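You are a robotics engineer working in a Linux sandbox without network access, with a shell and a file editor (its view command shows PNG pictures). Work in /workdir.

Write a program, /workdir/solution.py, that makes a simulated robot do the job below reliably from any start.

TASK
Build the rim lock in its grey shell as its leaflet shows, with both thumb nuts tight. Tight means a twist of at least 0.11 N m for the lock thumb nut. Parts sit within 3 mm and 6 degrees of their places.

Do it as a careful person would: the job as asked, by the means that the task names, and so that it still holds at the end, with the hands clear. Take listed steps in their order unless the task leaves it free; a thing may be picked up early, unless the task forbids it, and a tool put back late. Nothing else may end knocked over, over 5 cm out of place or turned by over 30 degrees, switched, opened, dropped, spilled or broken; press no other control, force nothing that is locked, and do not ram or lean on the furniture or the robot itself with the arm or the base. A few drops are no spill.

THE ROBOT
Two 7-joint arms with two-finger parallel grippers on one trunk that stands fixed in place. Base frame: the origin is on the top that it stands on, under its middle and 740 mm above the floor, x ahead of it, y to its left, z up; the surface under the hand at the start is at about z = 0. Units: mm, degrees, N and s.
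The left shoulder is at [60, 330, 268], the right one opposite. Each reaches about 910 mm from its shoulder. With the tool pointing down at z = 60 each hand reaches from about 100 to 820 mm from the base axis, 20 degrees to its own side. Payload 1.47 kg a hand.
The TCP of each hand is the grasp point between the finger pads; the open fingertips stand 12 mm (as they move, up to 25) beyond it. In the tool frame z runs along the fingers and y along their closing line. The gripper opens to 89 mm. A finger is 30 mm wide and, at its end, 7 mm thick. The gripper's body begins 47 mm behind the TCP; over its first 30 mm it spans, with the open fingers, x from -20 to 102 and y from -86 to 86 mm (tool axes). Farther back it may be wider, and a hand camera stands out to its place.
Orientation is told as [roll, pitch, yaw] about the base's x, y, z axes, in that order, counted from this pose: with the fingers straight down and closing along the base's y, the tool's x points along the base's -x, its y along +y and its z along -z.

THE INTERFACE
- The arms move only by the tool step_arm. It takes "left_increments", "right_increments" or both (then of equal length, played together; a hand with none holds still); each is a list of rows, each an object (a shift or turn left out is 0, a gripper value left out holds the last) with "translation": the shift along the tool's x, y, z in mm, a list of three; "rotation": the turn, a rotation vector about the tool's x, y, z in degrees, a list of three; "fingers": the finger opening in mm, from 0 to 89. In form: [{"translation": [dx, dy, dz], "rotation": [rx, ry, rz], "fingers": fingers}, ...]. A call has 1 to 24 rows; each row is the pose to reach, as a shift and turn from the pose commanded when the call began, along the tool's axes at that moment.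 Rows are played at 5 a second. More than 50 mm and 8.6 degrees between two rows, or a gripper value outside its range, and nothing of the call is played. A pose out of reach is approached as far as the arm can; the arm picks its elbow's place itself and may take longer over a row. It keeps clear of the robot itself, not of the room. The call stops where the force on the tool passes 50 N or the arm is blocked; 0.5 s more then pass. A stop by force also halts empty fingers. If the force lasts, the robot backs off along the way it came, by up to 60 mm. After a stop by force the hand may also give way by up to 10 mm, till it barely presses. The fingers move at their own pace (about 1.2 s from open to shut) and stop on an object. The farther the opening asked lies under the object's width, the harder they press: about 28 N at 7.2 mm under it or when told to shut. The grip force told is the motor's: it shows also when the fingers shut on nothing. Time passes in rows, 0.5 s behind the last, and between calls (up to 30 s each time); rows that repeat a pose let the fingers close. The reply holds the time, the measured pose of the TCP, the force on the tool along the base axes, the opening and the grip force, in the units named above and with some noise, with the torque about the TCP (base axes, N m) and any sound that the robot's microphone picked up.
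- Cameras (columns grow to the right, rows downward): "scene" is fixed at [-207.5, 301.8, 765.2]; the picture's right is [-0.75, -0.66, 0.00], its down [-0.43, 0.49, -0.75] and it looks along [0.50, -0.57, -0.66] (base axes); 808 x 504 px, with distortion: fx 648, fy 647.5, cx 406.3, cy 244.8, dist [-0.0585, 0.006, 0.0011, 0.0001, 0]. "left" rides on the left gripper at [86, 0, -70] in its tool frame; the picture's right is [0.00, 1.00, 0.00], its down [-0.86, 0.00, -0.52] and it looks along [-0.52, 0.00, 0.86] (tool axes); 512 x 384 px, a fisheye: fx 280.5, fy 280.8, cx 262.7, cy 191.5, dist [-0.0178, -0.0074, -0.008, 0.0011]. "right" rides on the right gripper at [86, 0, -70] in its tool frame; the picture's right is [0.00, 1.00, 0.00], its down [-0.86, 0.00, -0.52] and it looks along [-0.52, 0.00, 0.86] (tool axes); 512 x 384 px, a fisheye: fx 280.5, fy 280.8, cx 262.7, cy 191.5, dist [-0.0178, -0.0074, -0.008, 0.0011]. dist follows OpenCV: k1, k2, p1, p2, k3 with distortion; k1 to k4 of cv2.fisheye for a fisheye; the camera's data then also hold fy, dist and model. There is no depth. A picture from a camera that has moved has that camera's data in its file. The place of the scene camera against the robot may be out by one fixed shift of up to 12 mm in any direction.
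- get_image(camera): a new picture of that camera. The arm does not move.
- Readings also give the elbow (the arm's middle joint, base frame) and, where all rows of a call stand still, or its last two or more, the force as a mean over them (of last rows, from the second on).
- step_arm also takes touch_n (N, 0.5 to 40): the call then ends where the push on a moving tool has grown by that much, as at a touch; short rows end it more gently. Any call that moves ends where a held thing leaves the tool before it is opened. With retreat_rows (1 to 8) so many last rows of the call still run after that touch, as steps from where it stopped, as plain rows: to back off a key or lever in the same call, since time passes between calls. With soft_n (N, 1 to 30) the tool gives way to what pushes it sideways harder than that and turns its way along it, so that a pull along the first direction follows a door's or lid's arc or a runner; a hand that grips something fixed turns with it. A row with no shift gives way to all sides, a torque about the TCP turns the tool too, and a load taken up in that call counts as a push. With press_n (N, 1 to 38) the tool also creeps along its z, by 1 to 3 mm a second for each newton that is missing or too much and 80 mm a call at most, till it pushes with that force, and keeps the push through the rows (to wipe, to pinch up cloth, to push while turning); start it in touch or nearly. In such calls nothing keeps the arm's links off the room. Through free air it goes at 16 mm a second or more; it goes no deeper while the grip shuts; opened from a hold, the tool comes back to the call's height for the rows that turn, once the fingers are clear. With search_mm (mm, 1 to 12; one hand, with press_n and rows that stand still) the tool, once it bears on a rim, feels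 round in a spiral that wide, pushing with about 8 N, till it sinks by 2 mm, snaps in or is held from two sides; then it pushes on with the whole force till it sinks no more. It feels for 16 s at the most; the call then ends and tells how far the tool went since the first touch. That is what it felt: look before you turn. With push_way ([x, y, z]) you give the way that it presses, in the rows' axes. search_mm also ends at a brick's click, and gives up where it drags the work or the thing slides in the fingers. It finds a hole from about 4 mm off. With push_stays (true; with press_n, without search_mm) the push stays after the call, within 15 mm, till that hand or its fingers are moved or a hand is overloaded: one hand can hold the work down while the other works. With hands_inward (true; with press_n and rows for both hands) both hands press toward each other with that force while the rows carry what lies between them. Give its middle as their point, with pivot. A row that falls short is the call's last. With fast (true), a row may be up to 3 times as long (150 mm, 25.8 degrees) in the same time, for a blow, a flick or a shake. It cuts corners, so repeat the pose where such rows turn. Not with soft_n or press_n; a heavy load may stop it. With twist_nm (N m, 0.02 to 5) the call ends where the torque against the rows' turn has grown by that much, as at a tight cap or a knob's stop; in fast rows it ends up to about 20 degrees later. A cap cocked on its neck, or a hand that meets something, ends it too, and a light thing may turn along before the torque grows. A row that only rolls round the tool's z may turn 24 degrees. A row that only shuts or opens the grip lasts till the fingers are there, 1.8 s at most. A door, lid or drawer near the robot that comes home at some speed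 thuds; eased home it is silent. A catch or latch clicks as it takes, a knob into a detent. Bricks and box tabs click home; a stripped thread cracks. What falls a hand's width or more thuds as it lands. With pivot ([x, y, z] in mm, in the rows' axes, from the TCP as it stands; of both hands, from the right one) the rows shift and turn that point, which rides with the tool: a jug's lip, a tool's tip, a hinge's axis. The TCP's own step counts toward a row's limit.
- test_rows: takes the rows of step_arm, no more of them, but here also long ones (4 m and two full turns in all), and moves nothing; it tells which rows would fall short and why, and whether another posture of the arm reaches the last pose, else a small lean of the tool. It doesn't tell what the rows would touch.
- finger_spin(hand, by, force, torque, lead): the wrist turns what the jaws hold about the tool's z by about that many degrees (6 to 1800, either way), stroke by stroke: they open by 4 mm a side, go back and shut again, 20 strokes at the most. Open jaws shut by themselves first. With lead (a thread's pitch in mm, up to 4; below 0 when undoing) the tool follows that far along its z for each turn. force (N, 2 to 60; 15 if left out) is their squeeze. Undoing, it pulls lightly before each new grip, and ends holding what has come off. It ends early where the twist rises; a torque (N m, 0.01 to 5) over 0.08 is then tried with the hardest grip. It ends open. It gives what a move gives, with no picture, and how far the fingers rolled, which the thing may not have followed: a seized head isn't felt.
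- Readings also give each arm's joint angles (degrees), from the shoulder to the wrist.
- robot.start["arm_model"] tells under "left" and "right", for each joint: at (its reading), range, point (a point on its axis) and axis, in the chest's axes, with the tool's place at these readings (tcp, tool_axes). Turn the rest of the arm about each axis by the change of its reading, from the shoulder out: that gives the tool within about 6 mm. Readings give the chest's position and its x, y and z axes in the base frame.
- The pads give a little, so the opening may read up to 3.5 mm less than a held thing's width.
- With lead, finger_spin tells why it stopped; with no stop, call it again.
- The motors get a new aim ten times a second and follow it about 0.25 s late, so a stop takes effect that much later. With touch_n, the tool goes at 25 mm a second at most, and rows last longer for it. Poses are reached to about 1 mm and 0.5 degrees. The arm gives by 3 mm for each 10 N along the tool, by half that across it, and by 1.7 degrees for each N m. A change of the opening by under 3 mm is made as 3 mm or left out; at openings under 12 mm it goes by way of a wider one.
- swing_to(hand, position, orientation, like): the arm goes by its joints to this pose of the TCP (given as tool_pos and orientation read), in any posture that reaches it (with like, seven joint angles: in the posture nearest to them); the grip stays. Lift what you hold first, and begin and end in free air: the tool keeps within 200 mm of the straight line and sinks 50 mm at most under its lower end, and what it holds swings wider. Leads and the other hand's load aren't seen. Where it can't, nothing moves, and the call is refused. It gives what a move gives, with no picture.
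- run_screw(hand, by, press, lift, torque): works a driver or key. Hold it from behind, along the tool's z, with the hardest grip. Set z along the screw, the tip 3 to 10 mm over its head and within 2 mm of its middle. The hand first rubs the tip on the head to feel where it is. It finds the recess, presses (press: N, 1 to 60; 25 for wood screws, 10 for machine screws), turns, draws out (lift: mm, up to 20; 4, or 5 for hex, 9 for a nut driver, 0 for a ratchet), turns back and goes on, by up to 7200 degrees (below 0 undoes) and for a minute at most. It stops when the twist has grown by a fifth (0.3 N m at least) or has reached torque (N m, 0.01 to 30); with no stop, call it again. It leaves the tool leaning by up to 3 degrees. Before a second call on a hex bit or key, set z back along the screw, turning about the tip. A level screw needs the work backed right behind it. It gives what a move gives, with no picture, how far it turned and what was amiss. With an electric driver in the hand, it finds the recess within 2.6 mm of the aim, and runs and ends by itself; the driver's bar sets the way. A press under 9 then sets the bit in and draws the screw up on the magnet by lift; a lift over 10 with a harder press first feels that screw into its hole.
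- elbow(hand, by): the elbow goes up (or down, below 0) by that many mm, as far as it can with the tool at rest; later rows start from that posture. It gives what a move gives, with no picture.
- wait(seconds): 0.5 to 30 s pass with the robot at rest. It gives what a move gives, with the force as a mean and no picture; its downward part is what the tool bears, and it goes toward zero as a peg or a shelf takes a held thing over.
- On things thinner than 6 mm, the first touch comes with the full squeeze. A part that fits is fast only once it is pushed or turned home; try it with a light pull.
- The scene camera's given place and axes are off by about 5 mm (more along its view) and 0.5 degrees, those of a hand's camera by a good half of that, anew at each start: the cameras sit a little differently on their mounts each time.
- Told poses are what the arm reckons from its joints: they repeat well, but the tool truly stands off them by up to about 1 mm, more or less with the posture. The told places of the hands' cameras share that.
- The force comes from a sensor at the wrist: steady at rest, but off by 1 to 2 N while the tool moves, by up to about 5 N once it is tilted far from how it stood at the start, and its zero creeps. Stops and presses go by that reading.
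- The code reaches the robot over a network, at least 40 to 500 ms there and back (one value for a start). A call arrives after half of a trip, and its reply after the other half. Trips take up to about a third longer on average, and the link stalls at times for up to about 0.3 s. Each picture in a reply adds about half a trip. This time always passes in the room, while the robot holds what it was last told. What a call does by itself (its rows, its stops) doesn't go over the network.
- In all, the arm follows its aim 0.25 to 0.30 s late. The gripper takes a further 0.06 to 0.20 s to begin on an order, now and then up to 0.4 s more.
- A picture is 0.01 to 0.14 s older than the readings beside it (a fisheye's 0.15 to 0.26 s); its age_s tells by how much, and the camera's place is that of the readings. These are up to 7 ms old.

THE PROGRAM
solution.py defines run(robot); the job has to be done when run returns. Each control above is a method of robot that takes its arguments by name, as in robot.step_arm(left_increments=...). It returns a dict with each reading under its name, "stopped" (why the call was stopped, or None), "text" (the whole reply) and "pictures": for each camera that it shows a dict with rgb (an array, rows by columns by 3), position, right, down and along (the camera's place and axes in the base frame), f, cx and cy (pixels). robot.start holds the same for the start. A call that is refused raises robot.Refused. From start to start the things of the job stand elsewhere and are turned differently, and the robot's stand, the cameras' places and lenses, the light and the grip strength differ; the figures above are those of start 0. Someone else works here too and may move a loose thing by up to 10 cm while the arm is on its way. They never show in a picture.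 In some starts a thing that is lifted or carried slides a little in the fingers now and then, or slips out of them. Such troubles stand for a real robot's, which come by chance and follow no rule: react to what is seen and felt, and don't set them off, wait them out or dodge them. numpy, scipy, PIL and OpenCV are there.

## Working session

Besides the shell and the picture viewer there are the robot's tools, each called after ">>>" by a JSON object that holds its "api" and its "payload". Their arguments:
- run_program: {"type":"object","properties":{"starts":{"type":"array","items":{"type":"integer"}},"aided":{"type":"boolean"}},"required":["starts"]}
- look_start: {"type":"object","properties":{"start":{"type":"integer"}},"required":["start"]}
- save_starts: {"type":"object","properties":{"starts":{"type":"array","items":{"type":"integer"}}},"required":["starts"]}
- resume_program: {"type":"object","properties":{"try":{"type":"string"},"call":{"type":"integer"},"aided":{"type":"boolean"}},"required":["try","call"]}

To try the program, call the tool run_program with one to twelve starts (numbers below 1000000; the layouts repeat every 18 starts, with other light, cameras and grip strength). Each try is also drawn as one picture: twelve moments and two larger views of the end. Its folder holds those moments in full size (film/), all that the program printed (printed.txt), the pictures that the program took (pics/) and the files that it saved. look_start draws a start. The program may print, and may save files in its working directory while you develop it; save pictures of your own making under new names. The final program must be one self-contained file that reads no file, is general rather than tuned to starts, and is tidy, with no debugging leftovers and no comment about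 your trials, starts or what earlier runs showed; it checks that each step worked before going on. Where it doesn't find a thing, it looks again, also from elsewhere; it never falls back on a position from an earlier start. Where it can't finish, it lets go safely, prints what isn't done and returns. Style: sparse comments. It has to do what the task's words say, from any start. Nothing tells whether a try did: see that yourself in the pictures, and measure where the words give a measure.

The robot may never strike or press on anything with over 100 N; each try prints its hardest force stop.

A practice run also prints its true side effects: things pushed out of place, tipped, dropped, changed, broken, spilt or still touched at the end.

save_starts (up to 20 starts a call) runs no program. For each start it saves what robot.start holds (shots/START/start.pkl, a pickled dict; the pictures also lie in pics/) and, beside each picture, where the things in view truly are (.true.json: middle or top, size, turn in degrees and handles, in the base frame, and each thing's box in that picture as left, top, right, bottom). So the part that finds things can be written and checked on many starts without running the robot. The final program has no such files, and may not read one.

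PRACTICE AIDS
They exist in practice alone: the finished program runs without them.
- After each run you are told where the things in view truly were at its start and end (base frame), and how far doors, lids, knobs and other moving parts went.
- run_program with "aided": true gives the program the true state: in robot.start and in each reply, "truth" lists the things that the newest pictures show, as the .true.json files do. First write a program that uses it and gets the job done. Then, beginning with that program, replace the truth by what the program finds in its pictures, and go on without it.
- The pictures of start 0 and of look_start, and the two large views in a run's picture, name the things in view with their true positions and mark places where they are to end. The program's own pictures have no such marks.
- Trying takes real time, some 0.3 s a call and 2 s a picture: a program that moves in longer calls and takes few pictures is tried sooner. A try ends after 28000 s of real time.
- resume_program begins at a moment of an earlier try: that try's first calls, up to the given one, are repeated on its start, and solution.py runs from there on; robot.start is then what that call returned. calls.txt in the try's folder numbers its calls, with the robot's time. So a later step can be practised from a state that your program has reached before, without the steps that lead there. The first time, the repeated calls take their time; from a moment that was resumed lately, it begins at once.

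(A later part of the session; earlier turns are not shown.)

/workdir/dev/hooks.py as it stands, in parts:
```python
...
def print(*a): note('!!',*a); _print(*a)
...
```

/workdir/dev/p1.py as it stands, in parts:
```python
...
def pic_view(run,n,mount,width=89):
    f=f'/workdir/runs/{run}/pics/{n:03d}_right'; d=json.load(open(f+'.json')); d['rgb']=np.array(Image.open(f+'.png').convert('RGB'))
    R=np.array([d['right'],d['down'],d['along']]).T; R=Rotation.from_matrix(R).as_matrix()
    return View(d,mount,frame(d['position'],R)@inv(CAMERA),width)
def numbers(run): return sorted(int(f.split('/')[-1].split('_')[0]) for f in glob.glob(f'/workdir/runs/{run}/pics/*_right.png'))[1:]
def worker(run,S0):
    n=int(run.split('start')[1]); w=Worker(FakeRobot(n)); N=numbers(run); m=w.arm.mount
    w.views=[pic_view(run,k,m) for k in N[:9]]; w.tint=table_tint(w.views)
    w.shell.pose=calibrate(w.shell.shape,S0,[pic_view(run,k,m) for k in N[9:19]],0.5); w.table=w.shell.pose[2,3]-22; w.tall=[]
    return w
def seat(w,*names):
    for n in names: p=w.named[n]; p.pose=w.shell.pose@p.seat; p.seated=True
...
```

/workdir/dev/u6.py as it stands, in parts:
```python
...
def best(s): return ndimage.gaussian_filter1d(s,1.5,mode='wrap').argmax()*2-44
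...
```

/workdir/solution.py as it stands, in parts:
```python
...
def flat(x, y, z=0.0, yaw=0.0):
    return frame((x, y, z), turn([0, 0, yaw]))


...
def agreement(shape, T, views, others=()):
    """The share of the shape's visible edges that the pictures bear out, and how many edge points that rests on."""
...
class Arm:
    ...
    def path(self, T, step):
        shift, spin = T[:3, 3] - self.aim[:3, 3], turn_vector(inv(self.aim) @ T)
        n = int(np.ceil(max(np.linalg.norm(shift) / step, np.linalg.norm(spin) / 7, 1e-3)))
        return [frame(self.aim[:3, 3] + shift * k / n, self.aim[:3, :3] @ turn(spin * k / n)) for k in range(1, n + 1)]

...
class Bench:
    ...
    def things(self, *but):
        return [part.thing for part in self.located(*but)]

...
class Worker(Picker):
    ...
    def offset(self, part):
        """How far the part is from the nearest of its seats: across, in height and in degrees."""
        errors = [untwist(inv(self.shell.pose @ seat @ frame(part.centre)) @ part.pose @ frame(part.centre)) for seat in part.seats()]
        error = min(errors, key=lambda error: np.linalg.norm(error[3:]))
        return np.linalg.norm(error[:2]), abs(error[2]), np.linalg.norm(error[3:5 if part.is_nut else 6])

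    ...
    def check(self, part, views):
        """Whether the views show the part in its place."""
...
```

View /workdir/v/a.png

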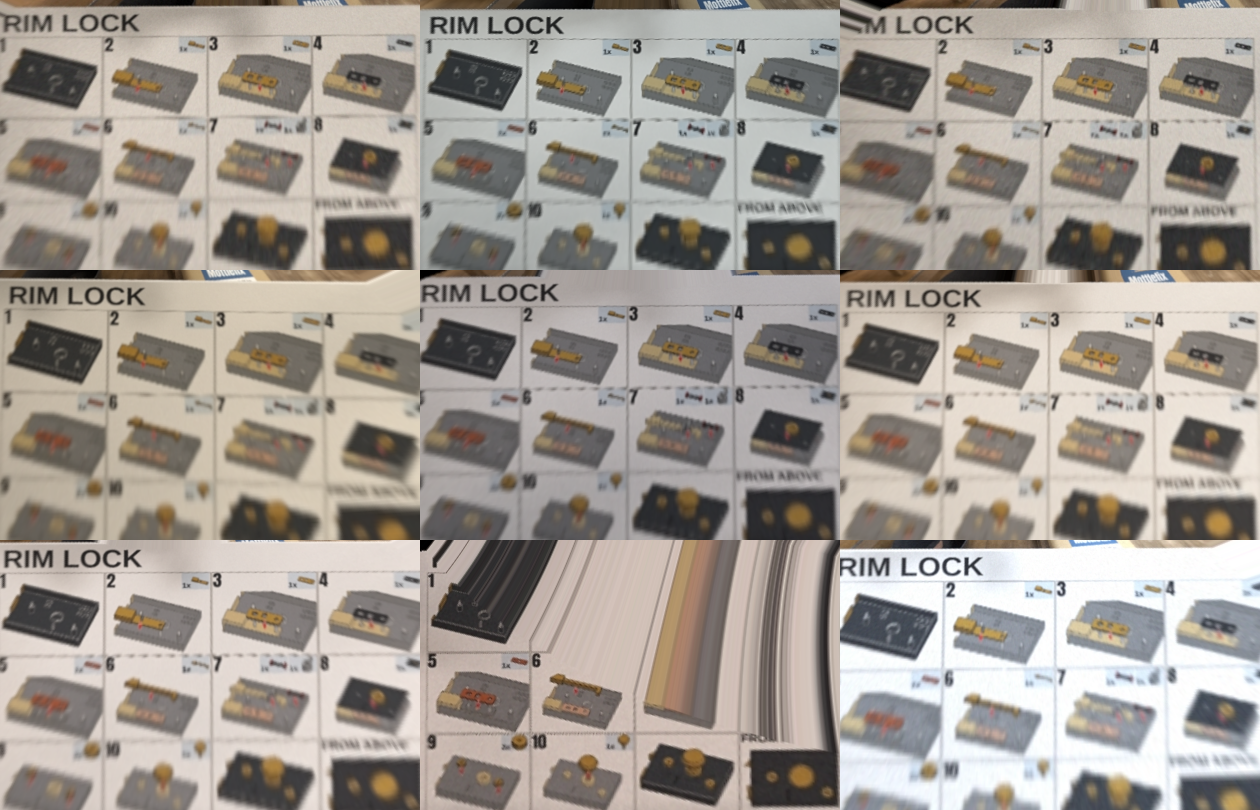

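View /workdir/v/b.png

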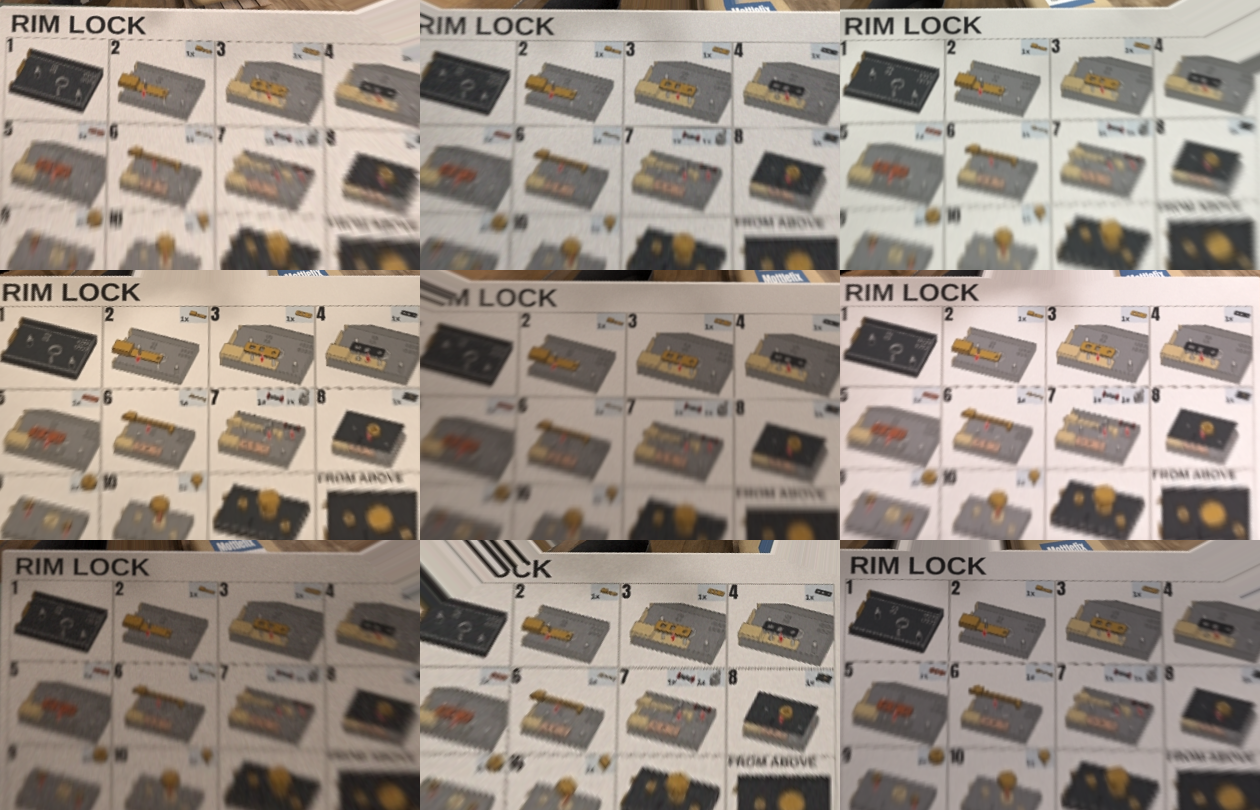

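```bash
cd /workdir; cat > /tmp/t.py <<'EOF'
import sys; sys.path.insert(0,'/workdir/dev')
from p1 import *
for run,S in (('037_start84',flat(350,-250,22,-90)),('037_start87',flat(350,-350,22,-90))):
    w=worker(run,S); seat(w,*[p.name for p in w.parts[:7]]); N=numbers(run); sp=w.named['latch spring']; fo=w.named['follower']; best=[]
    for k in N[len(N)//2:]:
        v=pic_view(run,k,w.arm.mount)
        if abs(v.hand[2,3]-152)<12 and np.linalg.norm(v.hand[:2,3]-S[:2,3])<40 and agreement(fo.shape,fo.pose,[v],w.things(fo))[0]>0.5: best.append(v)
    print(run,w.check(sp,best[-4:]),np.round(w.offset(sp),1))
EOF
python3 /tmp/t.py | grep start; cat runs/03[567]_start*/printed.txt | sed -E 's/the (.*) (has slipped out|is not between the fingers|is no longer where it was|does not go in)/\2/; s/above the .*;/above;/' | sort | uniq -c; grep -l "slipped" runs/03[567]_start*/printed.txt | wc -l; cmp solution.py runs/037_start87/solution.py && cmp solution.py runs/035_start70/solution.py && echo same; grep -n -i -E "debug|truth|open\(|pickle|note\(|trial|earlier run" solution.py | head; grep -n "#" solution.py | grep -v -- "-----" | head; head -22 solution.py
```

```text
037_start84 True [0.7 0.6 0.6]
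037_start87 True [0.7 0.5 0.5]
     18 The lock is built and both thumb nuts are tight.
      1 does not go in; trying again
     17 has slipped out; trying again
      4 is no longer where it was; trying again
      1 is not between the fingers; trying again
      2 no clear way; trying again
      2 the fingers met something above; trying again
6
same
606:# The shell's frame: origin in the middle of its floor, x away from the faceplate, y towards the latch.
2036:                # Twisting a spindle that has entered the follower would turn the follower along.
"""Builds the rim lock: finds each part with the hand cameras, fits a shape to it and sets it in by sight and touch."""
import functools
import itertools

import cv2
import numpy as np
from numpy.linalg import inv
from scipy import ndimage, spatial
from scipy.spatial.transform import Rotation

UP = np.array([0.0, 0.0, 1.0])
DOWN = np.diag([-1.0, 1.0, -1.0])


class Trouble(Exception):
    """A step did not work."""


class NoWay(Trouble):
    """The arm can't get there."""
```

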